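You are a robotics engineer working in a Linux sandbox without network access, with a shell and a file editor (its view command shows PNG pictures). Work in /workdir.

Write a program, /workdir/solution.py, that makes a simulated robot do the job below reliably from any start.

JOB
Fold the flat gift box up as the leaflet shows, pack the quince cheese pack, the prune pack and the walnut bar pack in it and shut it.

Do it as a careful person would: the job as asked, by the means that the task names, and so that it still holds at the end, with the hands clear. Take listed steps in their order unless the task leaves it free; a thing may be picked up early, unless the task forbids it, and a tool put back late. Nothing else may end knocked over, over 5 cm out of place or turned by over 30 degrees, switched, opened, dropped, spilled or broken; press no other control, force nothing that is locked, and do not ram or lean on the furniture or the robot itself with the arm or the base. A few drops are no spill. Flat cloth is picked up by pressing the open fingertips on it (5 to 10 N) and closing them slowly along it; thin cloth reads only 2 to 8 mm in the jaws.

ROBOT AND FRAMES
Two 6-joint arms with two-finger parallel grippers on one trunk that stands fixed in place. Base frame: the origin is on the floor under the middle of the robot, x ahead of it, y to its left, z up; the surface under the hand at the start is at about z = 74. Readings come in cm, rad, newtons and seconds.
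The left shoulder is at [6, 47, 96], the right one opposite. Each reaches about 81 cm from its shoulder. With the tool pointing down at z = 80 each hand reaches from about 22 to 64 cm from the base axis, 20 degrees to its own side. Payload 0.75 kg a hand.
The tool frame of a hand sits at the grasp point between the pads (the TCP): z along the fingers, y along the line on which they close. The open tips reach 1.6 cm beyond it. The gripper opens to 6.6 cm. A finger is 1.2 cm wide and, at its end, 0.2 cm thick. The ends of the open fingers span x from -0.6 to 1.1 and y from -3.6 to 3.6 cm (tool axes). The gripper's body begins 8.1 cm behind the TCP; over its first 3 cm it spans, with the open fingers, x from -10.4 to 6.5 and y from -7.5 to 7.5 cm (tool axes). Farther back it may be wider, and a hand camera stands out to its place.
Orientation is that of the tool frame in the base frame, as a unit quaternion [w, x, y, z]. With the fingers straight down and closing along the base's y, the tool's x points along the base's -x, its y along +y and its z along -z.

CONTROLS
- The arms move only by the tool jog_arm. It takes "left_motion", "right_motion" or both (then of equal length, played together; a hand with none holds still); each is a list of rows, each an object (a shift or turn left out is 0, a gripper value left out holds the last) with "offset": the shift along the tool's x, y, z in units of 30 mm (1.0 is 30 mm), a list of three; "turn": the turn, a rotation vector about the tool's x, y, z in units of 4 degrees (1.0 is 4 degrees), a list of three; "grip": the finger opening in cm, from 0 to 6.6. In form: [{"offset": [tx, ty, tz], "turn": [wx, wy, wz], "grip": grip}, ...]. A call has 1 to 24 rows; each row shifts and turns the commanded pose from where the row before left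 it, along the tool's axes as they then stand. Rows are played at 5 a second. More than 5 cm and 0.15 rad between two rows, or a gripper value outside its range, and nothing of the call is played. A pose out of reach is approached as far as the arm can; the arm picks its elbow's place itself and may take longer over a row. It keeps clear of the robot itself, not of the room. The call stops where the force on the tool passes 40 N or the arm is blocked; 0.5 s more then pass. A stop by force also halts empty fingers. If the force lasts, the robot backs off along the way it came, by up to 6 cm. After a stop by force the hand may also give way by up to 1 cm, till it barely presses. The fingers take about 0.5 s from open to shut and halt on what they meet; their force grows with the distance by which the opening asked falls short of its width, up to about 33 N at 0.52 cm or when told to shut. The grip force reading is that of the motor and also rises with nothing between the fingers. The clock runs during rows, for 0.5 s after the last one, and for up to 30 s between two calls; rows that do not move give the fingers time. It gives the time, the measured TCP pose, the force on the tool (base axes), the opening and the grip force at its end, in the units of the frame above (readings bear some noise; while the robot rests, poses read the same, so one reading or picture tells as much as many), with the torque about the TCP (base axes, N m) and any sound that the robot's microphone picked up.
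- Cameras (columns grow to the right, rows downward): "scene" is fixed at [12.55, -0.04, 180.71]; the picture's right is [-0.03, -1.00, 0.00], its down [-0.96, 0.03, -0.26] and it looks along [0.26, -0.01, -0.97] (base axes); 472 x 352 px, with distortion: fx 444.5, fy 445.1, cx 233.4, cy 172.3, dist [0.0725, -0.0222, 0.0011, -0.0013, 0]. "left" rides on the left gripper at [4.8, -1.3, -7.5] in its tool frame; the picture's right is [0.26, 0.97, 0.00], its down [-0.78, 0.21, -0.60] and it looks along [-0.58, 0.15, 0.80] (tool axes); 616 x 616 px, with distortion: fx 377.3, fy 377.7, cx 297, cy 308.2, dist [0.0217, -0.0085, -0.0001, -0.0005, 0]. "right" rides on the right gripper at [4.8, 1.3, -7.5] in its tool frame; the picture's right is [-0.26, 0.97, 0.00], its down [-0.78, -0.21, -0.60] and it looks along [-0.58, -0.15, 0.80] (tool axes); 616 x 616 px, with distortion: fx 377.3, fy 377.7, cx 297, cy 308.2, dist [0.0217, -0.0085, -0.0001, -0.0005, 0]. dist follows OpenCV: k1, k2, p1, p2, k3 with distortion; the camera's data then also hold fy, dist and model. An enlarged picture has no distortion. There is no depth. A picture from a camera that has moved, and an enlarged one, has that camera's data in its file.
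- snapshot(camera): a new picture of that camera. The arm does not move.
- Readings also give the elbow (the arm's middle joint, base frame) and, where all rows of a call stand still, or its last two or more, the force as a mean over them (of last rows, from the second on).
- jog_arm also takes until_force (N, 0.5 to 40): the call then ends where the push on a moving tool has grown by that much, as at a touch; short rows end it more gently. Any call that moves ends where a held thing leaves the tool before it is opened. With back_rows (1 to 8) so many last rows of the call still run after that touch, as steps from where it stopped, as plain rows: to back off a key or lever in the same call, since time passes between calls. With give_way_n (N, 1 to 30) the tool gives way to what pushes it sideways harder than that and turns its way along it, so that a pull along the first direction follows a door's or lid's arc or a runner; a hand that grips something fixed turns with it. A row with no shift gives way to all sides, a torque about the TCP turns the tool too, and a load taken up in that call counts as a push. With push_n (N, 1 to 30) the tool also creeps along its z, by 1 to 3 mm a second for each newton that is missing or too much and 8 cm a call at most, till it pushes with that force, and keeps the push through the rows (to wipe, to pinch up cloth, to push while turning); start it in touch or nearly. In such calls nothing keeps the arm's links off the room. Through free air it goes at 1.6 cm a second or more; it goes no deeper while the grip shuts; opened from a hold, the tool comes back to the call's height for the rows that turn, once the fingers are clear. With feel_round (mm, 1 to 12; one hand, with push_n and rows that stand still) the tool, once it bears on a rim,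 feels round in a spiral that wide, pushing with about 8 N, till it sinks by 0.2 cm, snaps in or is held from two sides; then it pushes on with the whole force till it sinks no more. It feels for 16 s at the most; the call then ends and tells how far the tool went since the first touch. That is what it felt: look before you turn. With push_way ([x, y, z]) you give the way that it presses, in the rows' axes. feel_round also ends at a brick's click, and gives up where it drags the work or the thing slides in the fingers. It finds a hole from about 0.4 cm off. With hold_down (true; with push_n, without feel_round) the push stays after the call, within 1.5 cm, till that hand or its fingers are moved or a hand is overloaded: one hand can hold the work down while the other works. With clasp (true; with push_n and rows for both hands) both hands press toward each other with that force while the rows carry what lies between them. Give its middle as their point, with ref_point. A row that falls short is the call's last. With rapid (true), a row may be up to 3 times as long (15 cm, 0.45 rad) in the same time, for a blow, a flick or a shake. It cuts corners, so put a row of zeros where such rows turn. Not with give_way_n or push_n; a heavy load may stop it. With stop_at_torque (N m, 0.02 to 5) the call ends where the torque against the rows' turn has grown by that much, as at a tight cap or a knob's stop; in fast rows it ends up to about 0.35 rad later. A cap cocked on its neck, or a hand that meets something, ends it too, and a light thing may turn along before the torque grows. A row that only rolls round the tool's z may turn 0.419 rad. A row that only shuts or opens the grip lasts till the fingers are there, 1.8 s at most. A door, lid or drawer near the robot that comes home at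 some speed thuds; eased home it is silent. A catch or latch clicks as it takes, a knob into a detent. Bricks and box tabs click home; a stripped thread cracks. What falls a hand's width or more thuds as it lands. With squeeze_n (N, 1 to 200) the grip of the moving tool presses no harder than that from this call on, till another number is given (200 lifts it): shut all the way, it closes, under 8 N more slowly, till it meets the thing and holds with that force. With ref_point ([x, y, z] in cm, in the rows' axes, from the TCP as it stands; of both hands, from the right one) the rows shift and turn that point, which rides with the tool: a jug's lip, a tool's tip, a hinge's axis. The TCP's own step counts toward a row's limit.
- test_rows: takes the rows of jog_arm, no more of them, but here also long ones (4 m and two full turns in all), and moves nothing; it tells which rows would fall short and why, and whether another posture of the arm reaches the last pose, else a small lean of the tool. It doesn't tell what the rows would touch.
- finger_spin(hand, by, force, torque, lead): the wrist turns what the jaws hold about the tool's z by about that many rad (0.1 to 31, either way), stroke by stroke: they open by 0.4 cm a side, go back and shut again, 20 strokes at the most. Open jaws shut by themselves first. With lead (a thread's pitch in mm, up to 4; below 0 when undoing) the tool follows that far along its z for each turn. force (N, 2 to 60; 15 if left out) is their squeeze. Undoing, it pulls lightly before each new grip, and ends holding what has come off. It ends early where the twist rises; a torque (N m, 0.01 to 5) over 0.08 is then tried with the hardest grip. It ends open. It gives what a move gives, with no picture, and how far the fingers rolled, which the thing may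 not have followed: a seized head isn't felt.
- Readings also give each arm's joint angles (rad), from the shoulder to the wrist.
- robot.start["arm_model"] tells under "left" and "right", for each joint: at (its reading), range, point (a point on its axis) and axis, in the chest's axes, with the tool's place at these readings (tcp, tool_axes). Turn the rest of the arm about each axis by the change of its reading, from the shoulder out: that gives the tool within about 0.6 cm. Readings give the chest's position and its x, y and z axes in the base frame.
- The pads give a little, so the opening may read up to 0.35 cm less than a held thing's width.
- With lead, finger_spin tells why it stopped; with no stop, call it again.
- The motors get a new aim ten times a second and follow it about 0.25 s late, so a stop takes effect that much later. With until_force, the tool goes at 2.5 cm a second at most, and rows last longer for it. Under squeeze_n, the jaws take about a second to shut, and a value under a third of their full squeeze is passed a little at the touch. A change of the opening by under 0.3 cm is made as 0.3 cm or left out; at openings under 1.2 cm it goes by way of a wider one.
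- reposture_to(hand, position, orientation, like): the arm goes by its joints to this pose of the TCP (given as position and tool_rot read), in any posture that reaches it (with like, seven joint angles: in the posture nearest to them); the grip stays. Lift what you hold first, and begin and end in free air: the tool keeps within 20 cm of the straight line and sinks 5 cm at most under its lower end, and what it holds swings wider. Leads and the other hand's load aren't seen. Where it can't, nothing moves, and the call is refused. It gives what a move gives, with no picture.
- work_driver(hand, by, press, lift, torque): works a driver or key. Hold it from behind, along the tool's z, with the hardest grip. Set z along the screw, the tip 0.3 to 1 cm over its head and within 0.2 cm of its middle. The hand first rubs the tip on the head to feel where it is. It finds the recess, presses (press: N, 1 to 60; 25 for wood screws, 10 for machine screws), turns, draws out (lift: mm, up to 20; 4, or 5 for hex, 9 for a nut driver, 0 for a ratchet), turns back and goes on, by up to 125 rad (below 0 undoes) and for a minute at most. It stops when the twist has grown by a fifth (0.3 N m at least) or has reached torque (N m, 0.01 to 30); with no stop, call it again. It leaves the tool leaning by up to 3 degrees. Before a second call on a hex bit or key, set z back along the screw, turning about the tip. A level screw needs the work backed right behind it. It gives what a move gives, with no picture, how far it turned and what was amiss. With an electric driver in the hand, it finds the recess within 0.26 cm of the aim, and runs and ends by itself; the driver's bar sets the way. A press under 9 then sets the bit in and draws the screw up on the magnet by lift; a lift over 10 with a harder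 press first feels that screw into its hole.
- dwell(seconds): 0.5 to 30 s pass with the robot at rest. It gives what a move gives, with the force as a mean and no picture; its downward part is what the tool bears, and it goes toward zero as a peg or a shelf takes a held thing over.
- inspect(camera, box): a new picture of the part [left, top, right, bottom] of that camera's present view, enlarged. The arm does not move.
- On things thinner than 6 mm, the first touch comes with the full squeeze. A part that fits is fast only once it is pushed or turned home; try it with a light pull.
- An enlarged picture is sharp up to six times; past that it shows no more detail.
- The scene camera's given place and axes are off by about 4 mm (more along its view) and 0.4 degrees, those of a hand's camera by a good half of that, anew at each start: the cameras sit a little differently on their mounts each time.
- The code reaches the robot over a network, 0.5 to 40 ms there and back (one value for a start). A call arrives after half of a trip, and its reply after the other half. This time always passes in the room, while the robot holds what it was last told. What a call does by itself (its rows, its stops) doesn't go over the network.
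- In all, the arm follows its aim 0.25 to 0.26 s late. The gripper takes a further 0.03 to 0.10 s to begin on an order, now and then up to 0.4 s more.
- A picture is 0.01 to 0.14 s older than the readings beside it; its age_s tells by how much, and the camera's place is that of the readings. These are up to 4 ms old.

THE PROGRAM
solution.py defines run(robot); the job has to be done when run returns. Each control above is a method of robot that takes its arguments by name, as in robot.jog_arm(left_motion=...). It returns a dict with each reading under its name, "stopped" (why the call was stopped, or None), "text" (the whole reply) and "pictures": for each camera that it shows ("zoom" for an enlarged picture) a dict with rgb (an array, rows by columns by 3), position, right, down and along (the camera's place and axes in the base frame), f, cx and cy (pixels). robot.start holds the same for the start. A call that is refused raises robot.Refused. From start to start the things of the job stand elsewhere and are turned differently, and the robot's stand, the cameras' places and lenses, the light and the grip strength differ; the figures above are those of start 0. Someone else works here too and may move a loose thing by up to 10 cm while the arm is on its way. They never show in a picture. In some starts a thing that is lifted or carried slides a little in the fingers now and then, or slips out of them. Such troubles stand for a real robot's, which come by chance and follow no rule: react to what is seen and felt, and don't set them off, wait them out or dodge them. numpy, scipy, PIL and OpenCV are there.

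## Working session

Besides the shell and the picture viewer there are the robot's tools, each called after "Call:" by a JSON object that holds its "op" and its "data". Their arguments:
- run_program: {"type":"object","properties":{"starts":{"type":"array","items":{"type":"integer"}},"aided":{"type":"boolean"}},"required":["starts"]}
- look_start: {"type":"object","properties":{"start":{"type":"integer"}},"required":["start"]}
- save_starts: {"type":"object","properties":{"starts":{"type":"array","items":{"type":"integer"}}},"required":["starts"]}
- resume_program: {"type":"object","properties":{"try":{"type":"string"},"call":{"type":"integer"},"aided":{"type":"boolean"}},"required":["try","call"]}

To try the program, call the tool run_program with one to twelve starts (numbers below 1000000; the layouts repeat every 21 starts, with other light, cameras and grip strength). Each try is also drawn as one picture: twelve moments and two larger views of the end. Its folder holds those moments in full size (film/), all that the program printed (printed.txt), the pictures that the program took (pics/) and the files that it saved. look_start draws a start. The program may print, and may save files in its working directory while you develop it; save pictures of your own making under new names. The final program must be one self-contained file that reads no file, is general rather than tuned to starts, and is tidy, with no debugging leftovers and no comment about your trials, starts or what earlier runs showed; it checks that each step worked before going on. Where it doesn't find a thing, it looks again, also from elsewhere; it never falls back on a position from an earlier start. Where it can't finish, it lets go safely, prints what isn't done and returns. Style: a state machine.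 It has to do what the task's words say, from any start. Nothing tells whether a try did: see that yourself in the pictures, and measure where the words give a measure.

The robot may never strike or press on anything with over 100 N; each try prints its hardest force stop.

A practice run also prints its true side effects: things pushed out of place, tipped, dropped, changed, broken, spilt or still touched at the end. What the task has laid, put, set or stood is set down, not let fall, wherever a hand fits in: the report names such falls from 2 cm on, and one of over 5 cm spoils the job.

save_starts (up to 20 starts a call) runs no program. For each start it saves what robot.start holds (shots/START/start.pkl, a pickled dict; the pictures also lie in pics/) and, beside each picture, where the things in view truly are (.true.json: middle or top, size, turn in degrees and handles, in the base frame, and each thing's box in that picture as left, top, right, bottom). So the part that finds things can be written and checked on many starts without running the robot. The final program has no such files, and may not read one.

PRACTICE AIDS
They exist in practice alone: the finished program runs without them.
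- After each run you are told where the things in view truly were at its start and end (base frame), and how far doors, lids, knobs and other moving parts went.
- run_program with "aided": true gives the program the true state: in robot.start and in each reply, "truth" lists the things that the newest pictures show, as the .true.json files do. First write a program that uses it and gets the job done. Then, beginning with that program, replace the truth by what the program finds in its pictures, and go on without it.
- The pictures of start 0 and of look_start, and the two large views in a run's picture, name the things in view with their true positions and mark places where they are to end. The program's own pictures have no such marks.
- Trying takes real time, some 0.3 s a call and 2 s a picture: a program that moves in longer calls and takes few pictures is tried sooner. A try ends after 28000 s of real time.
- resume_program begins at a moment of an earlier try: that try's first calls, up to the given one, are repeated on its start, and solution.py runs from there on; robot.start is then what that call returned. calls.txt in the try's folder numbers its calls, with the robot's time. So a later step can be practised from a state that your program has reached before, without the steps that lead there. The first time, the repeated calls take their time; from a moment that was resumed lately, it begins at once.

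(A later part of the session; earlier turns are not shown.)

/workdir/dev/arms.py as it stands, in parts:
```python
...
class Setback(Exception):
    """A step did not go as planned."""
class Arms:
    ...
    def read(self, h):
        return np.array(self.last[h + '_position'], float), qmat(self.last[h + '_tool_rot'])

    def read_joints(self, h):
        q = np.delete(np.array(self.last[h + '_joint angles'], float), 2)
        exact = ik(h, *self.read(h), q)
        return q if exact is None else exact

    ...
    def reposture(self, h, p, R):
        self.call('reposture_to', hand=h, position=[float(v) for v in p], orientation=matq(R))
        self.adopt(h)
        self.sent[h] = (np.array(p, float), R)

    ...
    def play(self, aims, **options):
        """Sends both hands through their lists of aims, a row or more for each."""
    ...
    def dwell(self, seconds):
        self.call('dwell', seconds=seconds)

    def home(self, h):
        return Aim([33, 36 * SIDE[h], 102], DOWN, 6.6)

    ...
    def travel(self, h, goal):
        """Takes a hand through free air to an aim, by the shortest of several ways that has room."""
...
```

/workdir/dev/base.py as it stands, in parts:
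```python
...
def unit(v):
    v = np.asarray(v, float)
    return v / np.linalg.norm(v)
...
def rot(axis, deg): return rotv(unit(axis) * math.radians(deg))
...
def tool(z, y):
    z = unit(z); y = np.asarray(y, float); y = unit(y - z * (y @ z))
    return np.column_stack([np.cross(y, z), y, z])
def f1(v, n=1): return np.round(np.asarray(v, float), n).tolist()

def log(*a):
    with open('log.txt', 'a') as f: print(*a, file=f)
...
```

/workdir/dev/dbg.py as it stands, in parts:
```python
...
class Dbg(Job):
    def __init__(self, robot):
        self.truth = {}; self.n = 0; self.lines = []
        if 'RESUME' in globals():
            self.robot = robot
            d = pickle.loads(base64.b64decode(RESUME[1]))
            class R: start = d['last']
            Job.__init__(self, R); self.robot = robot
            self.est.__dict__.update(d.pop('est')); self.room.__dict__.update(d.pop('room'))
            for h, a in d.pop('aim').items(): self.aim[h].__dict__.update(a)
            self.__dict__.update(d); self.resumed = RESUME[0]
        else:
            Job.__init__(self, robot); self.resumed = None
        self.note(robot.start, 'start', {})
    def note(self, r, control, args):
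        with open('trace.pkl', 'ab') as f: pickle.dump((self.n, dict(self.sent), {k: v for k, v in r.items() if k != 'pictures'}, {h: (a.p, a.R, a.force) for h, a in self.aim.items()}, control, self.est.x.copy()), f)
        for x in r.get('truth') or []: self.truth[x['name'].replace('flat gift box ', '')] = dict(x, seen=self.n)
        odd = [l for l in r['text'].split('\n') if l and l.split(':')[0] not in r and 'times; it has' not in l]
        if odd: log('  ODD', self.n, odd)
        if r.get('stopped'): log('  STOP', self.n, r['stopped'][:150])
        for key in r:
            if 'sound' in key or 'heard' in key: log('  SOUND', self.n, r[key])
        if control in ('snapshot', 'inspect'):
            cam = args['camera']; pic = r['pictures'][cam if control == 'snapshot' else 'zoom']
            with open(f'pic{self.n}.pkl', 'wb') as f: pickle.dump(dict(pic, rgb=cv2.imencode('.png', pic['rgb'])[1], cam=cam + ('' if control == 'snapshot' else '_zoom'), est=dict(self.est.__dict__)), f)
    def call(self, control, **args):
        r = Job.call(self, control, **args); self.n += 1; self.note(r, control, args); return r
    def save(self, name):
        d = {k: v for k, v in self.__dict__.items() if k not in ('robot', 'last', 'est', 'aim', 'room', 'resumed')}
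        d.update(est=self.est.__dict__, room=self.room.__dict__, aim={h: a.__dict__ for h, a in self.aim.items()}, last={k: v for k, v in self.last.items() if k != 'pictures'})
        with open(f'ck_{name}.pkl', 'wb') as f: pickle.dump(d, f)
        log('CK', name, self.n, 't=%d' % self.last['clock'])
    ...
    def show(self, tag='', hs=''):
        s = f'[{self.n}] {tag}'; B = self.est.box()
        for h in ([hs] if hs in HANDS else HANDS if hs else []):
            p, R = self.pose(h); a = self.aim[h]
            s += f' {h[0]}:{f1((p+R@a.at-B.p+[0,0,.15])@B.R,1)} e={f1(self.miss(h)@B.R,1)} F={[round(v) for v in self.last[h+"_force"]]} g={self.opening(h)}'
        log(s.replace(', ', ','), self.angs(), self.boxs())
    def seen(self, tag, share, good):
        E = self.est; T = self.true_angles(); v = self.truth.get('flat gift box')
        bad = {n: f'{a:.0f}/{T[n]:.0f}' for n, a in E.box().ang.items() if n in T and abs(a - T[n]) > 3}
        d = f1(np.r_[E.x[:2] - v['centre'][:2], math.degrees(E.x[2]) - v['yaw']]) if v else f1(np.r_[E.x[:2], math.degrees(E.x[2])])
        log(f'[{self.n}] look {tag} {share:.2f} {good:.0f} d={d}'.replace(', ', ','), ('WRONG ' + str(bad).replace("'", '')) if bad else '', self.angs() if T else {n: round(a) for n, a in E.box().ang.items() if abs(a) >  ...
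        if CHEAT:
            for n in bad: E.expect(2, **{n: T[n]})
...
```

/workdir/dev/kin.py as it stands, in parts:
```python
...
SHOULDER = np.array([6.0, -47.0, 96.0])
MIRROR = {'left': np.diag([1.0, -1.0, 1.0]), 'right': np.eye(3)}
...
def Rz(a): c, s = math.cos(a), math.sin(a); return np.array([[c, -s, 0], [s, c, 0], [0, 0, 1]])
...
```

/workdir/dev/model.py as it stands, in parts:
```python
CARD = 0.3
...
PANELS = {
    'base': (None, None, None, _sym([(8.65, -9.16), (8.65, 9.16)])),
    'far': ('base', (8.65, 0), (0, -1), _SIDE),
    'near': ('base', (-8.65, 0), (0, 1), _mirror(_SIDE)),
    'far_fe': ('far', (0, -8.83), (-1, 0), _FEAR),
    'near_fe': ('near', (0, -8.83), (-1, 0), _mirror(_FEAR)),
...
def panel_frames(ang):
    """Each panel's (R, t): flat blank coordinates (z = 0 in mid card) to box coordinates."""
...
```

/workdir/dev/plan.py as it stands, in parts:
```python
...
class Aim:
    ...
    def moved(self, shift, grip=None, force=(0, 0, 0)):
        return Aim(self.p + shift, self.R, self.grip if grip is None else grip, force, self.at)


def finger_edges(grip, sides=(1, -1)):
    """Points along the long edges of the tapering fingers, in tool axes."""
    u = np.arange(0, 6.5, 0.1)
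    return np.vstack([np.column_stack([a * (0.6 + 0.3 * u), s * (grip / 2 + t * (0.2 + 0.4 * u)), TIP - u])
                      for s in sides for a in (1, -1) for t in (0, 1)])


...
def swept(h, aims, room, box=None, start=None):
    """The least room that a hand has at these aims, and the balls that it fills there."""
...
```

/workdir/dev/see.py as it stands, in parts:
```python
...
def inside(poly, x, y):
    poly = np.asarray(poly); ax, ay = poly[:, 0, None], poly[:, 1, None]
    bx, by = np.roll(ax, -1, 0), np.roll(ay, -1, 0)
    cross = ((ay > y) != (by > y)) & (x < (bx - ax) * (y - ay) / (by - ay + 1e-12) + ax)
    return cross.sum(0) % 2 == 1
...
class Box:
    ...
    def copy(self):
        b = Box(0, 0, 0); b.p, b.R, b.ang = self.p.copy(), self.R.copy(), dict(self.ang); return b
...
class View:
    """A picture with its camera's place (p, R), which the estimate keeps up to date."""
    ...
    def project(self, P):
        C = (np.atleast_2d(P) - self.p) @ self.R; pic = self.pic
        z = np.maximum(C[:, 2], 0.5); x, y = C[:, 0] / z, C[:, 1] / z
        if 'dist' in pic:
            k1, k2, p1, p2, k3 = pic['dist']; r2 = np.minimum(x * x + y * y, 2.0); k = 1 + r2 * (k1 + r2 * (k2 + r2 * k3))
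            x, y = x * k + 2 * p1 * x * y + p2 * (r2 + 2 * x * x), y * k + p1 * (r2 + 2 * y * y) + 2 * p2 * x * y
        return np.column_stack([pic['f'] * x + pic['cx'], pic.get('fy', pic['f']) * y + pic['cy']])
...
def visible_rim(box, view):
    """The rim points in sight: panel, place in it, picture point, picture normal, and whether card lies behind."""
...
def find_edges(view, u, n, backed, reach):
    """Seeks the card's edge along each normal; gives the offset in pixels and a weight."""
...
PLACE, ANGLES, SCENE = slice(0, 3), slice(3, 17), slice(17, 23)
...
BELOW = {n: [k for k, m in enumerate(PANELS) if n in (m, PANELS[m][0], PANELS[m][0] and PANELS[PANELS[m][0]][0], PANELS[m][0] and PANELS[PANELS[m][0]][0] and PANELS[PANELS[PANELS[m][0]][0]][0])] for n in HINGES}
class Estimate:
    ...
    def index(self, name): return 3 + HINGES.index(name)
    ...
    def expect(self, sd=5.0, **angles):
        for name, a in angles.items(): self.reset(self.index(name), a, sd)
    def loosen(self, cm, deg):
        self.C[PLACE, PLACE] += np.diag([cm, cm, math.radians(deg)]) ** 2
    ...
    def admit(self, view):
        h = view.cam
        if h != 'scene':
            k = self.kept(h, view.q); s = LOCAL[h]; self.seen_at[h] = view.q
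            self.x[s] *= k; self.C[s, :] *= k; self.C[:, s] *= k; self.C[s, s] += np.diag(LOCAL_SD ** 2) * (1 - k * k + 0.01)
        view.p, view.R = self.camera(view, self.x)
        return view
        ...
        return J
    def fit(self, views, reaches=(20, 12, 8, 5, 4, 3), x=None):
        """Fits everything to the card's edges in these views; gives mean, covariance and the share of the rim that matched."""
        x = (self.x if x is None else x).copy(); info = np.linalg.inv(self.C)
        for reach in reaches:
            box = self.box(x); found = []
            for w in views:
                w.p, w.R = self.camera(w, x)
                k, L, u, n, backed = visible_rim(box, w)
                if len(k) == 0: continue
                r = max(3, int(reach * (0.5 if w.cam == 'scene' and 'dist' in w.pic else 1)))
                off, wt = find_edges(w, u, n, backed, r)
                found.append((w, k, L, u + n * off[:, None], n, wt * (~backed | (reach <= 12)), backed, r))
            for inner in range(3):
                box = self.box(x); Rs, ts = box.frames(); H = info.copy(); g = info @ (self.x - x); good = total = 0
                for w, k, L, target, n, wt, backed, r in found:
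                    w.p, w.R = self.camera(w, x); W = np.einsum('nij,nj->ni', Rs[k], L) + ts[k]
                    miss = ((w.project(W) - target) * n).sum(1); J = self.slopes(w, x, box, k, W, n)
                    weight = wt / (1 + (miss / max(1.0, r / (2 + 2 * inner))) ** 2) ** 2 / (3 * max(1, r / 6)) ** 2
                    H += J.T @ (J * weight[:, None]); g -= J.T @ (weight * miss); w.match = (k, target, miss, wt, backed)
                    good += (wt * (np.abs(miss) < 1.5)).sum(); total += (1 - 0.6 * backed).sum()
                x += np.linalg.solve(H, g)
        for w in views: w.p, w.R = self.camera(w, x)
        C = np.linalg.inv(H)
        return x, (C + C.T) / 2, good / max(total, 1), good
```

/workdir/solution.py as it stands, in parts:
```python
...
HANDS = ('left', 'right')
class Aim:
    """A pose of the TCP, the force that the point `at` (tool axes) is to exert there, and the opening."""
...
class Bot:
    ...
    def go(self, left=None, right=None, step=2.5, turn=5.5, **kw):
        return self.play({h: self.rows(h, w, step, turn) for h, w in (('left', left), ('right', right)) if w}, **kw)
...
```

```bash
cd /workdir/dev; python3 - <<'EOF'
s=open('see.py').read()
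s=s.replace("def fit(self, views, reaches=(20, 12, 8, 5, 4, 3), x=None):","""def scan(self, views, x, name, low, high):
        \"\"\"The angle of one fold at which most of the rim beyond it lies on edges in the pictures.\"\"\"
        x, angles, scores = x.copy(), np.arange(low, high + 1, 3.0), []
        for a in angles:
            x[self.index(name)] = a; box = self.box(x); score = 0
            for w in views:
                k, _, u, n, backed = visible_rim(box, w); m = np.isin(k, BELOW[name])
                if m.any():
                    off, wt = find_edges(w, u[m], n[m], backed[m], 7)
                    score += (wt * np.exp(-(off / 4.5) ** 2) - 0.15 * (1 - 0.6 * backed[m])).sum()
            scores.append(score)
        return angles[np.argmax(scores)], max(scores)
    def fit(self, views, reaches=(20, 12, 8, 5, 4, 3), x=None, skip=()):""")
s=s.replace("""                if len(k) == 0: continue
""","""                keep = ~np.isin(k, skip); k, L, u, n, backed = k[keep], L[keep], u[keep], n[keep], backed[keep]
                if len(k) == 0: continue
""")
open('see.py','w').write(s)
EOF
cat > job.py <<'EOF'
X, Y = np.array([1.0, 0, 0]), np.array([0, 1.0, 0])
EAR_POINT = {'far_fe': (13.5, -12.3), 'near_fe': (-13.5, -12.3), 'far_be': (13.5, 12.3), 'near_be': (-13.5, 12.3)}


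def tand(a):
    return math.tan(math.radians(a))


def polar(a):
    return math.cos(math.radians(a)), math.sin(math.radians(a))


def leaning(toward, angle):
    """The direction of fingers whose hand leans toward a level direction."""
    c, s = polar(angle)
    return -c * UP - s * unit(toward)


class Job(Arms):
    def __init__(self, robot):
        super().__init__(robot)
        self.holding = {}

    # ---- seeing

    def view(self, cam, region=None):
        if region is None:
            pic = self.call('snapshot', camera=cam)['pictures'][cam]
        else:
            pic = self.call('inspect', camera=cam, box=[int(v) for v in region])['pictures']['zoom']
        return self.est.admit(View(pic, cam) if cam == 'scene' else View(pic, cam, self.read_joints(cam), self.read(cam)))

    def overhead(self, points):
        """An enlarged scene picture of these points of the box frame."""
        box, whole = self.est.box(), self.est.admit(self.whole)
        u = whole.project(box.p + np.array(points, float) @ box.R.T)
        size = np.array([whole.w, whole.h])
        half = size * np.clip(np.max((np.ptp(u, axis=0) + 24) / size), 0.17, 1) / 2
        middle = np.clip((u.min(0) + u.max(0)) / 2, half, size - half)
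        return self.view('scene', np.r_[middle - half, middle + half])

    def look(self, views, reaches=(20, 12, 8, 5, 4, 3), **seek):
        """Updates the estimate from these views; the folds in seek are sought between two angles."""
        est = self.est
        views = [self.view(w) if isinstance(w, str) else w for w in views]
        x = est.fit(views, reaches, skip=[k for name in seek for k in BELOW[name]])[0] if seek else est.x
        for name, (low, high) in seek.items():
            angle, _ = est.scan(views, x, name, low, high)
            est.expect(4, **{name: angle})
            x[est.index(name)] = angle
        est.x, est.C, share, good = est.fit(views, (8, 5, 4, 3) if seek else reaches, x)
        self.seen('+'.join(w.cam[0] for w in views), share, good)
        return share

    def angle(self, name):
        return self.est.x[self.est.index(name)]

    # ---- aims in the box's frame

    def place(self, point, z, y, grip, at=(0, 0, TIP), force=(0, 0, 0)):
        """The aim that puts the tool's point `at` on a point of the box's frame, whose heights count from the table."""
        box = self.est.box()
        R = box.R @ tool(z, y)
        return Aim(box.p - UP * CARD / 2 + box.R @ np.array(point, float) - R @ np.array(at, float), R, grip, box.R @ np.array(force, float), at)

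    def against(self, name, angles, point, z, y, grip, finger=0, depth=1.2, push=0.0, clear=0.0):
        """The aim at which a finger (0: both) touches a panel's outer face, reaching past a point of its edge."""
        Rp, tp = panel_frames(dict(self.est.box().ang, **angles))[name]
        R, at = tool(z, y), np.array([0, finger * grip / 2, TIP])
        tip = Rp @ [*point, 0] + tp + depth * R[:, 2]
        pts = (tip + (finger_edges(grip, (finger,) if finger else (1, -1)) - at) @ R.T - tp) @ Rp
        over = pts[inside(PANELS[name][3], pts[:, 0], pts[:, 1]), 2]
        tip = tip - Rp[:, 2] * ((over.max() if len(over) else 0) + CARD / 2 + clear)
        return self.place(tip + UP * CARD / 2, z, y, grip, at, Rp[:, 2] * push)

    def toward_shoulder(self, h, point):
        box = self.est.box()
        return unit(((MIRROR[h] @ SHOULDER - box.p) @ box.R - np.array([point[0], point[1], 0])) * [1, 1, 0])

    def presses(self, h, spots, grip=5.0):
        """Aims for pressing on the base with both fingertips, the handier ones first."""
        for lean in (25, 35, 15, 45):
            for swing in (0, 30, -30, 60, -60):
                for spot in spots:
                    toward = rot(UP, swing) @ self.toward_shoulder(h, spot)
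                    yield self.place([*spot, CARD + 0.6 * polar(lean)[1]], leaning(toward, lean), np.cross(UP, toward) * -1, grip)

    def choose(self, h, options, way, spots=None, box=None):
        """The first option whose way has room, with a press for the other hand at one of spots(option)."""
        best, box = (-99.0, None, None), box or self.est.box()
        for option in options:
            room, balls = swept(h, way(*option), self.room, box)
            if room <= best[0]:
                continue
            if spots is None:
                g = OTHER[h]
                trials = [(min(room, gap(balls, self.balls(g)) - 0.3), option, None)]
            else:
                trials = self.beside(OTHER[h], spots(*option), balls, box, room, option)
            for trial in trials:
                if trial[0] > best[0]:
                    best = trial
                if best[0] >= min(room, 0.8):
                    break
            if best[0] >= 0.8:
                break
        log('   choose', h, round(best[0], 1), best[1], '' if best[2] is None else f1(np.r_[(best[2].p + best[2].R[:, 2] * TIP - box.p) @ box.R, best[2].R[:, 2] @ box.R]))
        if best[0] < -0.6:
            raise Setback('no room for the hands')
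        return best[1], best[2]

    def beside(self, g, spots, balls, box, room, option):
        for press in self.presses(g, spots):
            own, filled = swept(g, [press, press.moved(UP * 6)], self.room, box)
            if filled is not None:
                yield min(room, own, gap(balls, filled) - 0.3), option, press

    def hold(self, h, press, force=11):
        self.travel(h, press.moved(UP * 6))
        self.go({h: [press.moved(UP * 1.0), press.moved(0, force=-3 * UP), press.moved(0, force=-force * UP)]}, step=2)
        self.holding[h] = self.aim[h]

    def let_go(self, h):
        if self.holding.pop(h, None) is not None:
            self.go({h: [self.aim[h].moved(0), self.aim[h].moved(UP * 6)]}, step=2)

    def braced(self, h, force):
        """The holding aim of the other hand, set against a push of this one."""
        a = self.holding[OTHER[h]]
        return a.moved(0, force=a.force - 0.75 * force * [1, 1, 0])

    # ---- folding

    def edge_aim(self, edge, lean, flip, angle, push=0.0, lift=0.0, out=0.0, high=0.0):
        """The outer fingertip on a flat panel's edge as it swings up, pushing toward its crease."""
        crease, outward, length, along = edge
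        c, s = polar(angle)
        radial, tangent = c * outward + s * UP, c * UP - s * outward
        z = -UP - outward * tand(5) - along * tand(lean)
        point = crease + (length + out) * radial + UP * (0.05 + 0.6 * polar(abs(lean))[1] * 0.5 + high)
        return self.place(point, z, flip * outward, 6.6, (0, flip * 3.3, TIP), lift * tangent - push * radial)

    def prise_way(self, edge, lean, flip, top):
        return [self.edge_aim(edge, lean, flip, 0, out=0.8, high=6), self.edge_aim(edge, lean, flip, 0, out=1.0),
                self.edge_aim(edge, lean, flip, top), self.edge_aim(edge, lean, flip, top - 10, out=1.5)]

    def prise(self, h, edge, lean, flip, top, push=8.5, lift=3.5):
        """Lifts a flat panel by the friction of a fingertip that pushes on its edge."""
        def aim(*args, **kw):
            return self.edge_aim(edge, lean, flip, *args, **kw)
        self.travel(h, aim(0, out=0.9, high=6))
        self.look([h])
        self.go({h: [aim(0, out=0.9, high=1.5)]})
        self.est.loosen(0.1, 0.3)
        self.look([h])
        self.go({h: [aim(0, out=0.7, high=0.5), aim(0, lift=-3, out=0.7)]})
        self.show('down', h)
        g = OTHER[h]
        for part in (0.55, 1):
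            a = aim(0, push * part, -3)
            self.go({h: [a], g: [self.braced(h, a.force)]})
        self.show('in', h)
        angles = np.linspace(0, top, 24)
        way = [aim(a, push, min(lift, lift * a / top * 2.5)) for a in angles]
        self.play({h: way, g: [self.braced(h, a.force) for a in way]})
        self.show('up', h)
        self.go({h: [aim(top, out=0.3), aim(top - 10, out=1.5)], g: [self.holding[g]]})
        self.est.loosen(0.4, 1.5)

    def side_push(self, name, place, lean, flip, angle, **kw):
        s = 1 if name == 'far' else -1
        depth = min(1.2 + max(0, angle - 90) / 65, 5.07 * polar(min(angle, 90))[1] - 0.3)
        return self.against(name, {name: angle}, (s * 13.72, place), -UP - s * X * tand(10) - Y * tand(lean), flip * s * X, 3.6, flip, max(depth, 0.3), **kw)

    def fold_side(self, name, h='left'):
        s = 1 if name == 'far' else -1
        def edge(place):
            return np.array([s * 8.65, place, 0]), s * X, 5.07, Y
        def way(place, lean, flip):
            return self.prise_way(edge(place), lean, flip, 55) + [self.side_push(name, place, lean, flip, a) for a in (25, 90, 135)]
        options = [(place, lean, flip) for lean in (4, 10, 0, -6) for place in (0, 3, -3, 6, -6) for flip in (-s, s)]
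        (place, lean, flip), press = self.choose(h, options, way, lambda place, *_: [(-s * d, place + e) for e in (0, -2) for d in (2, 4)])
        self.hold(OTHER[h], press, 13)
        if self.angle(name) < 12:
            self.prise(h, edge(place), lean, flip, 55)
            self.look([h], **{name: (0, 45)})
        a = self.angle(name)
        if a < 12:
            raise Setback('the side did not come up')
        def push(angle, **kw):
            return self.side_push(name, place, lean, flip, angle, **kw)
        self.go({h: [push(a).moved(self.est.box().R @ X * s * 1.0), push(a)] + [push(b, push=min(2.5, (b - a) / 10)) for b in np.linspace(a, 134, 20)]})
        self.show('over', h)
        self.dwell(10)
        self.go({h: [push(b) for b in np.linspace(134, 72, 10)] + [push(72).moved(UP * 5)]})
        self.est.loosen(0.3, 1)
        self.est.expect(8, **{name: 80})
        self.look([h, self.overhead([[s * 3, -15, 0], [s * 14, 15, 5]])], **{name: (15, 100)})
        self.let_go(OTHER[h])

    def ear_push(self, name, lean, roll, angle, **kw):
        h = self.ear_hand(name)
        point = EAR_POINT[name]
        toward = self.toward_shoulder(h, point)
        return self.against(name, {name: angle}, point, leaning(toward, lean), rot(UP, roll) @ np.cross(toward, UP), 0.0, 0, 1.5, **kw)

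    def ear_hand(self, name):
        return 'right' if name.endswith('fe') else 'left'

    def fold_ear(self, name, top=145):
        h = self.ear_hand(name)
        def way(lean, roll):
            return [self.ear_push(name, lean, roll, a, clear=c) for a, c in ((0, 1.2), (60, 0), (100, 0), (top, 0))]
        options = [(lean, roll) for lean in (10, 20, 30, 0, 40, -10) for roll in (0, 45, -45, 90, -90, 135, -135)]
        y = -math.copysign(1, EAR_POINT[name][1])
        (lean, roll), press = self.choose(h, options, way, lambda *_: [(0, 2 * y), (0, 5 * y), (-EAR_POINT[name][0] / 5, 4 * y)])
        self.hold(OTHER[h], press, 9)
        def push(angle, **kw):
            return self.ear_push(name, lean, roll, angle, **kw)
        a = self.angle(name)
        self.travel(h, push(a, clear=1.2).moved(UP * 4))
        self.look([h])
        self.go({h: [push(a, clear=1.2)] + [push(b, push=min(1, (b - a) / 60)) for b in np.linspace(a, top, 20)]})
        self.show('ear', h)
        self.dwell(8)
        self.go({h: [push(b) for b in np.linspace(top, 70, 10)] + [push(70).moved(UP * 6)]})
        self.est.loosen(0.3, 1)
        self.est.expect(8, **{name: 80})
        x, y = EAR_POINT[name]
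        self.look([h, self.overhead([[0, y * 0.3, 0], [x, y * 1.2, 5]])], **{name: (0, 110)})
        self.let_go(OTHER[h])

    def drag(self, h, x, y, yaw):
        """Slides the box under two pressing fingertips to another place."""
        box = self.est.box()
        def carried(a, t):
            turn = Rz((yaw - box.yaw) * t)
            p = box.p + turn @ (a.p - box.p) + t * np.array([x - box.p[0], y - box.p[1], 0])
            return Aim(p, turn @ a.R, a.grip, a.force)
        presses = list(self.presses(h, [(0, 0), (0, 5 * SIDE[h])], 6.6))
        (k,), _ = self.choose(h, [(k,) for k in range(len(presses))], lambda k: [carried(presses[k], t) for t in (0, 0.5, 1)])
        self.hold(h, presses[k], 5)
        self.go({h: [carried(self.aim[h], t) for t in np.linspace(0.1, 1, 10)]}, step=1.5, turn=3)
        self.show('dragged', h)
        self.let_go(h)
        self.est.x[PLACE] = x, y, yaw
        self.est.loosen(1, 3)
EOF
cat > x.py <<'EOF'
def calib(b):
    t=b.truth['flat gift box']; b.est.x[:3]=t['centre'][0],t['centre'][1],math.radians(t['yaw'])
    for h in HANDS: b.reposture(h,b.home(h).p,DOWN)
    b.whole=b.view('scene'); b.look([b.whole])
    for h,s in (('right',-1),('left',1)):
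        for i,(p,z,yaw) in enumerate([([33,8*s,93],[0,-s*.2,-1],-s*70),([34,6*s,88],[.3,-s*.7,-1],s*20),([36,s*3,90],[-.2,-s*.5,-1],-s*170)]):
            b.travel(h,Aim(np.array(p)+[0,4,0],tool(z,rot([0,0,1],yaw)@[0,1,0])))
            b.look([h],reaches=(70,50,30,20,12,8,5,3) if i==0 else (30,20,12,8,5,3))
        b.travel(h,b.home(h))
EOF
cat > e1.py <<'EOF'
CHEAT=True
def run(robot):
    b = Dbg(robot)
    b.room.foot=np.array([[51.5,-17.],[60.2,24.]])
    calib(b)
    b.drag('right',37,8,0); b.look(['right','scene'],reaches=(30,20,12,8,5,3)); b.save('cal')
    b.fold_side('far'); b.save('far')
    b.fold_side('near'); b.save('near')
    for n in ('far_be','near_be','far_fe','near_fe'):
        b.fold_ear(n); b.save(n)
EOF
python3 - <<'EOF'
s=open('dbg.py').read()
s=s.replace("'aim', 'room', 'resumed')}","'aim', 'room', 'resumed', 'whole', 'holding')}\n        d['whole'] = dict(self.whole.pic, rgb=None, shape=self.whole.pic['rgb'].shape); d['holding'] = {h: a.__dict__ for h, a in self.holding.items()}")
s=s.replace("self.__dict__.update(d); self.resumed","w = d.pop('whole'); self.whole = View(dict(w, rgb=np.zeros(w['shape'], np.uint8)), 'scene'); self.holding = {h: Aim(**a) for h, a in d.pop('holding').items()}\n            self.__dict__.update(d); self.resumed")
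open('dbg.py','w').write(s)
EOF
./mk x.py e1.py
```

```text
(no output)
```

Call:
{"op": "run_program", "data": {"starts": [5], "aided": true}}

```text
start 5: the program ran to its end; ended at 100 s after 44 calls; force stops 0; side effects: none; picture: runs/018_start5/film.png
truly, at the start (base frame, cm): flat gift box middle [33.8, 5.1, 74.1], turned -8.0 degrees; quince cheese pack middle [29.9, -26.1, 75.1], turned -164.0 degrees; flat gift box inside top [33.8, 5.3, 74.3], turned -8.0 degrees; prune pack middle [32.3, -41.4, 75.1], turned -73.0 degrees; walnut bar pack middle [42.2, -21.0, 75.0], turned 80.0 degrees; flat gift box front wall middle [32.1, -6.5, 74.1], turned to -0.0 degrees (shut 90.0, open 0.0); flat gift box wall top middle [31.7, -9.3, 74.1], turned to -0.0 degrees (shut 90.0, open 0.0); flat gift box left front ear middle [21.0, -4.9, 74.1], turned to -0.0 degrees (shut 90.0, open 0.0); flat gift box left side middle [22.6, 6.7, 74.1], turned to 0.0 degrees (shut 90.0, open 0.0); flat gift box inner wall middle [31.3, -12.1, 74.1], turned to 0.0 degrees (shut 90.0, open 0.0); flat gift box right front ear middle [43.2, -8.1, 74.1], turned to -0.0 degrees (shut 90.0, open 0.0); flat gift box right side middle [44.9, 3.6, 74.1], turned to 0.0 degrees (shut 90.0, open 0.0); flat gift box back wall middle [35.4, 16.8, 74.1], turned to -0.0 degrees (shut 90.0, open 0.0); flat gift box left back ear middle [24.3, 18.3, 74.1], turned to 0.0 degrees (shut 90.0, open 0.0); flat gift box right back ear middle [46.5, 15.1, 74.1], turned to 0.0 degrees (shut 90.0, open 0.0); flat gift box lid middle [37.0, 27.9, 74.1], turned to 0.0 degrees (shut 90.0, open 0.0)
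truly, at the end (base frame, cm): flat gift box middle [36.6, 9.5, 74.1], turned -1.0 degrees; quince cheese pack middle [29.9, -26.1, 75.1], turned -164.0 degrees; flat gift box inside top [36.6, 9.7, 74.3], turned -1.0 degrees; prune pack middle [32.3, -41.4, 75.1], turned -73.0 degrees; walnut bar pack middle [42.2, -21.0, 75.0], turned 80.0 degrees; flat gift box right side middle [45.8, 9.4, 76.7], turned to 77.7 degrees (shut 90.0, open 0.0); flat gift box left side middle [25.4, 9.6, 74.2], turned to 0.3 degrees (shut 90.0, open 0.0); flat gift box right back ear middle [45.9, 21.1, 76.6], turned to 0.1 degrees (shut 90.0, open 0.0); flat gift box back wall middle [36.7, 21.2, 74.1], turned to -0.0 degrees (shut 90.0, open 0.0); flat gift box front wall middle [36.4, -2.2, 74.2], turned to 0.0 degrees (shut 90.0, open 0.0); flat gift box left back ear middle [25.5, 21.3, 74.2], turned to 0.1 degrees (shut 90.0, open 0.0); flat gift box left front ear middle [25.2, -2.1, 74.2], turned to -0.0 degrees (shut 90.0, open 0.0); flat gift box right front ear middle [45.6, -2.4, 76.6], turned to 0.0 degrees (shut 90.0, open 0.0); flat gift box wall top middle [36.4, -5.1, 74.2], turned to -0.0 degrees (shut 90.0, open 0.0); flat gift box inner wall middle [36.4, -8.0, 74.2], turned to -0.0 degrees (shut 90.0, open 0.0); box leaflet middle [65.2, 1.7, 87.3], turned -102.0 degrees
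truly, parts that move: flat gift box front wall turns from 90 (shut) to 0 (open) degrees: -0 at the start, -0 to -0 on the way, 0 at the end; flat gift box wall top turns from 90 (shut) to 0 (open) degrees: -0 at the start, -0 to -0 on the way, -0 at the end; flat gift box left front ear turns from 90 (shut) to 0 (open) degrees: -0 at the start, -0 to -0 on the way, -0 at the end; flat gift box left side turns from 90 (shut) to 0 (open) degrees: 0 at the start, 0 to 0.3 on the way, 0.3 at the end; flat gift box inner wall turns from 90 (shut) to 0 (open) degrees: 0 at the start, 0 to 0 on the way, -0 at the end; flat gift box right front ear turns from 90 (shut) to 0 (open) degrees: -0 at the start, -0 to -0 on the way, 0 at the end; flat gift box right side turns from 90 (shut) to 0 (open) degrees: 0 at the start, 0 to 131.5 on the way, 77.7 at the end; flat gift box back wall turns from 90 (shut) to 0 (open) degrees: -0 at the start, -0 to 0.1 on the way, -0 at the end
```

```bash
cd /workdir/dev; ./l
```

```text
[3] look s 0.87 350 d=[-0.8,-1.1,0.1]   box=33.8,5.1,-8
[5] look r 0.58 182 d=[-0.1,-1.1,0.1]   
[7] look r 0.73 115 d=[0.0,-1.1,0.2]   
[9] look r 0.63 94 d=[0.0,-1.0,0.0]   
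[13] look l 0.77 168 d=[-0.2,-0.8,0.1]   
[15] look l 0.73 112 d=[-0.3,-0.7,0.1]   
[18] look l 0.81 123 d=[-0.3,-0.6,0.0]   
   choose right 2.2 (0,) 
[23] dragged r:[2.4,3.9,0.5] e=[-0.6,-0.1,-0.0] F=[-8,-10,14] g=6.59  box=36.8,8.9,-3
[26] look r+s 0.71 408 d=[-0.2,-0.8,0.3]   box=36.8,9.0,-3
CK cal 26 t=59
   choose left 1.0 (3, 4, -1) [-2.0, 1.0, 0.6, 0.6, 0.4, -0.7]
[30] look l 0.64 131 d=[-0.3,-0.9,0.1]   box=36.9,9.2,-3
[32] look l 0.60 91 d=[-0.3,-0.8,0.1]   
[33] down l:[14.1,2.9,-0.2] e=[-0.3,-0.1,-0.2] F=[4,-2,9] g=6.55  
[35] in l:[13.4,3.3,-0.1] e=[-0.3,0.3,-0.2] F=[25,-10,-4] g=6.62  box=36.7,9.3,-2
[36] up l:[10.9,3.5,4.2] e=[-0.6,0.5,-0.0] F=[20,-7,6] g=6.59 far=58 box=36.5,9.4,-1
[38] look l 0.48 91 d=[-0.2,-0.8,-0.1] WRONG {far: 28/25} far=25 
[39] over l:[6.0,2.9,3.1] e=[0.0,0.0,-0.1] F=[14,-10,-3] g=3.7 far=131 
[43] look l+s 0.45 158 d=[-0.3,-0.6,-0.1]  far=78 
CK far 44 t=100
   choose left -1.6 (6, 10, 1) [4.0, 4.0, 0.4, 0.2, 0.4, -0.9]
Traceback (most recent call last):
  File "solution.py", line 940, in run
    try: _run(robot)
         ~~~~^^^^^^^
  File "solution.py", line 933, in run
    b.fold_side('near'); b.save('near')
    ~~~~~~~~~~~^^^^^^^^
  File "solution.py", line 785, in fold_side
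    (place, lean, flip), press = self.choose(h, options, way, lambda place, *_: [(-s * d, place + e) for e in (0, -2) for d in (2, 4)])
                                 ~~~~~~~~~~~^^^^^^^^^^^^^^^^^^^^^^^^^^^^^^^^^^^^^^^^^^^^^^^^^^^^^^^^^^^^^^^^^^^^^^^^^^^^^^^^^^^^^^^^^^^
  File "solution.py", line 712, in choose
    raise Setback('no room for the hands')
<run_path>.Setback: no room for the hands
```

```bash
cd /workdir; ls; ls dev; wc -l dev/*.py
```

```text
__pycache__
dev
pics
runs
shots
solution.py
start0
arms.py
base.py
dbg.py
e1.py
job.py
kin.py
l
mk
model.py
off.py
old
plan.py
see.py
v
x.py
  178 dev/arms.py
   29 dev/base.py
   60 dev/dbg.py
   10 dev/e1.py
  247 dev/job.py
   40 dev/kin.py
   36 dev/model.py
   51 dev/off.py
  102 dev/plan.py
  206 dev/see.py
    9 dev/x.py
  968 total
```

```bash
cd /workdir/dev; cat base.py kin.py model.py
```

```text
import math
import numpy as np
import cv2
from scipy.spatial.transform import Rotation as Rot

def unit(v):
    v = np.asarray(v, float)
    return v / np.linalg.norm(v)
def rotv(v): return Rot.from_rotvec(np.asarray(v, float)).as_matrix()
def rot(axis, deg): return rotv(unit(axis) * math.radians(deg))
def logR(R): return Rot.from_matrix(R).as_rotvec()
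def qmat(q): return Rot.from_quat([q[1], q[2], q[3], q[0]]).as_matrix()
def matq(R):
    q = Rot.from_matrix(R).as_quat(); return [float(q[3]), float(q[0]), float(q[1]), float(q[2])]
def tool(z, y):
    z = unit(z); y = np.asarray(y, float); y = unit(y - z * (y @ z))
    return np.column_stack([np.cross(y, z), y, z])
def f1(v, n=1): return np.round(np.asarray(v, float), n).tolist()

def log(*a):
    with open('log.txt', 'a') as f: print(*a, file=f)
SHORT = {'left side': 'near', 'right side': 'far', 'left front ear': 'near_fe', 'right front ear': 'far_fe', 'left back ear': 'near_be', 'right back ear': 'far_be', 'front wall': 'front', 'wall top': 'top', 'inner wall': 'inner', 'back wall': 'back', 'lid': 'lid', 'left lid wing': 'near_wing', 'right lid wing': 'far_wing', 'lid flap': 'flap'}
def project(pic, P):
    P = np.atleast_2d(np.asarray(P, float)) - pic['position']
    z = P @ pic['along']; x = P @ pic['right'] / z; y = P @ pic['down'] / z
    if 'dist' in pic:
        k1, k2, p1, p2, k3 = pic['dist']; r2 = x * x + y * y; k = 1 + r2 * (k1 + r2 * (k2 + r2 * k3))
        x, y = x * k + 2 * p1 * x * y + p2 * (r2 + 2 * x * x), y * k + p1 * (r2 + 2 * y * y) + 2 * p2 * x * y
    return np.column_stack([pic['f'] * x + pic['cx'], pic.get('fy', pic['f']) * y + pic['cy']])
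UPPER, UPPER_BEND, FORE, WRIST = 30.594, 0.1974, 30.0, 19.97
LIMITS = np.array([[-3.054, 3.054], [-1.815, 1.2217], [0.035, 3.106], [-3.054, 3.054], [-1.832, 2.199], [-3.054, 3.054]])
SHOULDER = np.array([6.0, -47.0, 96.0])
MIRROR = {'left': np.diag([1.0, -1.0, 1.0]), 'right': np.eye(3)}
TOOL0 = np.array([[0.0, 0, 1], [0, 1, 0], [-1, 0, 0]])
def Rx(a): c, s = math.cos(a), math.sin(a); return np.array([[1, 0, 0], [0, c, -s], [0, s, c]])
def Ry(a): c, s = math.cos(a), math.sin(a); return np.array([[c, 0, s], [0, 1, 0], [-s, 0, c]])
def Rz(a): c, s = math.cos(a), math.sin(a); return np.array([[c, -s, 0], [s, c, 0], [0, 0, 1]])
def fk(h, q, full=False):
    M = MIRROR[h]; A = Rz(q[0])
    e = SHOULDER + A @ Ry(q[1] + UPPER_BEND) @ [0, 0, UPPER]
    F = A @ Ry(q[1] + q[2] - math.pi / 2); w = e + F[:, 0] * FORE
    G = F @ Rx(q[3]); H = G @ Ry(q[4]); R = H @ Rx(q[5]) @ TOOL0
    p = w + R[:, 2] * WRIST
    if full:
        s = -1 if h == 'left' else 1
        axes = [s * M @ a for a in (A[:, 2], A[:, 1], A[:, 1], F[:, 0], G[:, 1], H[:, 0])]
        pts = [M @ a for a in (SHOULDER, SHOULDER, e, w, w, w)]
        return M @ p, M @ R @ M, np.array(axes), np.array(pts)
    return M @ p, M @ R @ M
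def ik(h, p, R, near=None):
    M = MIRROR[h]; p = M @ p; R = M @ R @ M
    w = p - R[:, 2] * WRIST - SHOULDER
    q0 = math.atan2(w[1], w[0]); r = math.hypot(w[0], w[1]); d = math.hypot(r, w[2])
    c = (d * d - UPPER ** 2 - FORE ** 2) / (2 * UPPER * FORE)
    if abs(c) > 1: return None
    bend = math.acos(c)
    q1 = math.atan2(r, w[2]) - math.atan2(FORE * math.sin(bend), UPPER + FORE * c) - UPPER_BEND
    q2 = bend + UPPER_BEND
    W = (Rz(q0) @ Ry(q1 + q2 - math.pi / 2)).T @ R @ TOOL0.T
    b = math.acos(max(-1, min(1, W[0, 0])))
    sols = [np.array([q0, q1, q2, math.atan2(s * W[1, 0], -s * W[2, 0]), s * b, math.atan2(s * W[0, 1], s * W[0, 2])]) for s in (1, -1)]
    if near is None: return sols[0]
    for q in sols:
        for i in (3, 5): q[i] = near[i] + (q[i] - near[i] + math.pi) % (2 * math.pi) - math.pi
    return min(sols, key=lambda q: np.abs(q - near).sum())
def jac(h, q):
    p, R, ax, pt = fk(h, q, True)
    return np.vstack([np.cross(ax, p - pt).T, ax.T])
def joints(r, h): return np.delete(np.array(r[h + '_joint angles'], float), 2)
CARD = 0.3
def _mirror(poly): return [(-x, y) for x, y in poly][::-1]
def _flip(poly): return [(x, -y) for x, y in poly][::-1]
def _sym(half): return list(half) + _mirror(half)
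_SIDE = [(8.65, -8.83), (13.72, -8.83), (13.72, 8.83), (8.65, 8.83)]
_FEAR = [(8.97, -14.72), (12.5, -14.72), (13.5, -12.73), (13.5, -8.83), (8.97, -8.83)]
_BEAR = [(8.97, 8.83), (13.5, 8.83), (13.5, 12.55), (12.5, 14.52), (8.97, 14.52)]
_WING = [(8.25, 14.8), (9.05, 14.97), (9.85, 15.5), (10.65, 16.45), (11.5, 17.8), (12.4, 19.45), (12.4, 28.95), (8.25, 30.55)]
# name: parent, a point of the crease, its axis, outline (anticlockwise, in the flat blank)
PANELS = {
    'base': (None, None, None, _sym([(8.65, -9.16), (8.65, 9.16)])),
    'far': ('base', (8.65, 0), (0, -1), _SIDE),
    'near': ('base', (-8.65, 0), (0, 1), _mirror(_SIDE)),
    'far_fe': ('far', (0, -8.83), (-1, 0), _FEAR),
    'near_fe': ('near', (0, -8.83), (-1, 0), _mirror(_FEAR)),
    'far_be': ('far', (0, 8.83), (1, 0), _BEAR),
    'near_be': ('near', (0, 8.83), (1, 0), _mirror(_BEAR)),
    'front': ('base', (0, -9.16), (-1, 0), _sym([(8.72, -14.26), (8.72, -9.16)])),
    'top': ('front', (0, -14.26), (-1, 0), _sym([(8.35, -14.93), (8.35, -14.26)])),
    'inner': ('top', (0, -14.93), (-1, 0), _sym([(3.0, -19.72), (3.2, -20.04), (6.25, -20.04), (6.45, -19.72), (8.03, -19.72), (8.33, -14.93)])),
    'back': ('base', (0, 9.16), (1, 0), _sym([(8.62, 9.16), (8.62, 14.26)])),
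    'lid': ('back', (0, 14.26), (1, 0), _sym([(8.22, 14.26), (8.22, 31.3)])),
    'far_wing': ('lid', (8.25, 0), (0, -1), _WING),
    'near_wing': ('lid', (-8.25, 0), (0, 1), _mirror(_WING)),
    'flap': ('lid', (0, 31.3), (1, 0), _sym([(7.68, 31.3), (6.5, 35.5)])),
}
def panel_frames(ang):
    """Each panel's (R, t): flat blank coordinates (z = 0 in mid card) to box coordinates."""
    out = {'base': (np.eye(3), np.zeros(3))}
    for n, (par, pt, ax, _) in PANELS.items():
        if par is None: continue
        a = math.radians(ang.get(n, 0.0)); c = np.array([pt[0], pt[1], 0.0])
        Q = Rx(a * ax[0]) if ax[0] else Ry(a * ax[1])
        R, t = out[par]
        out[n] = (R @ Q, t + R @ (c - Q @ c))
    return out
```

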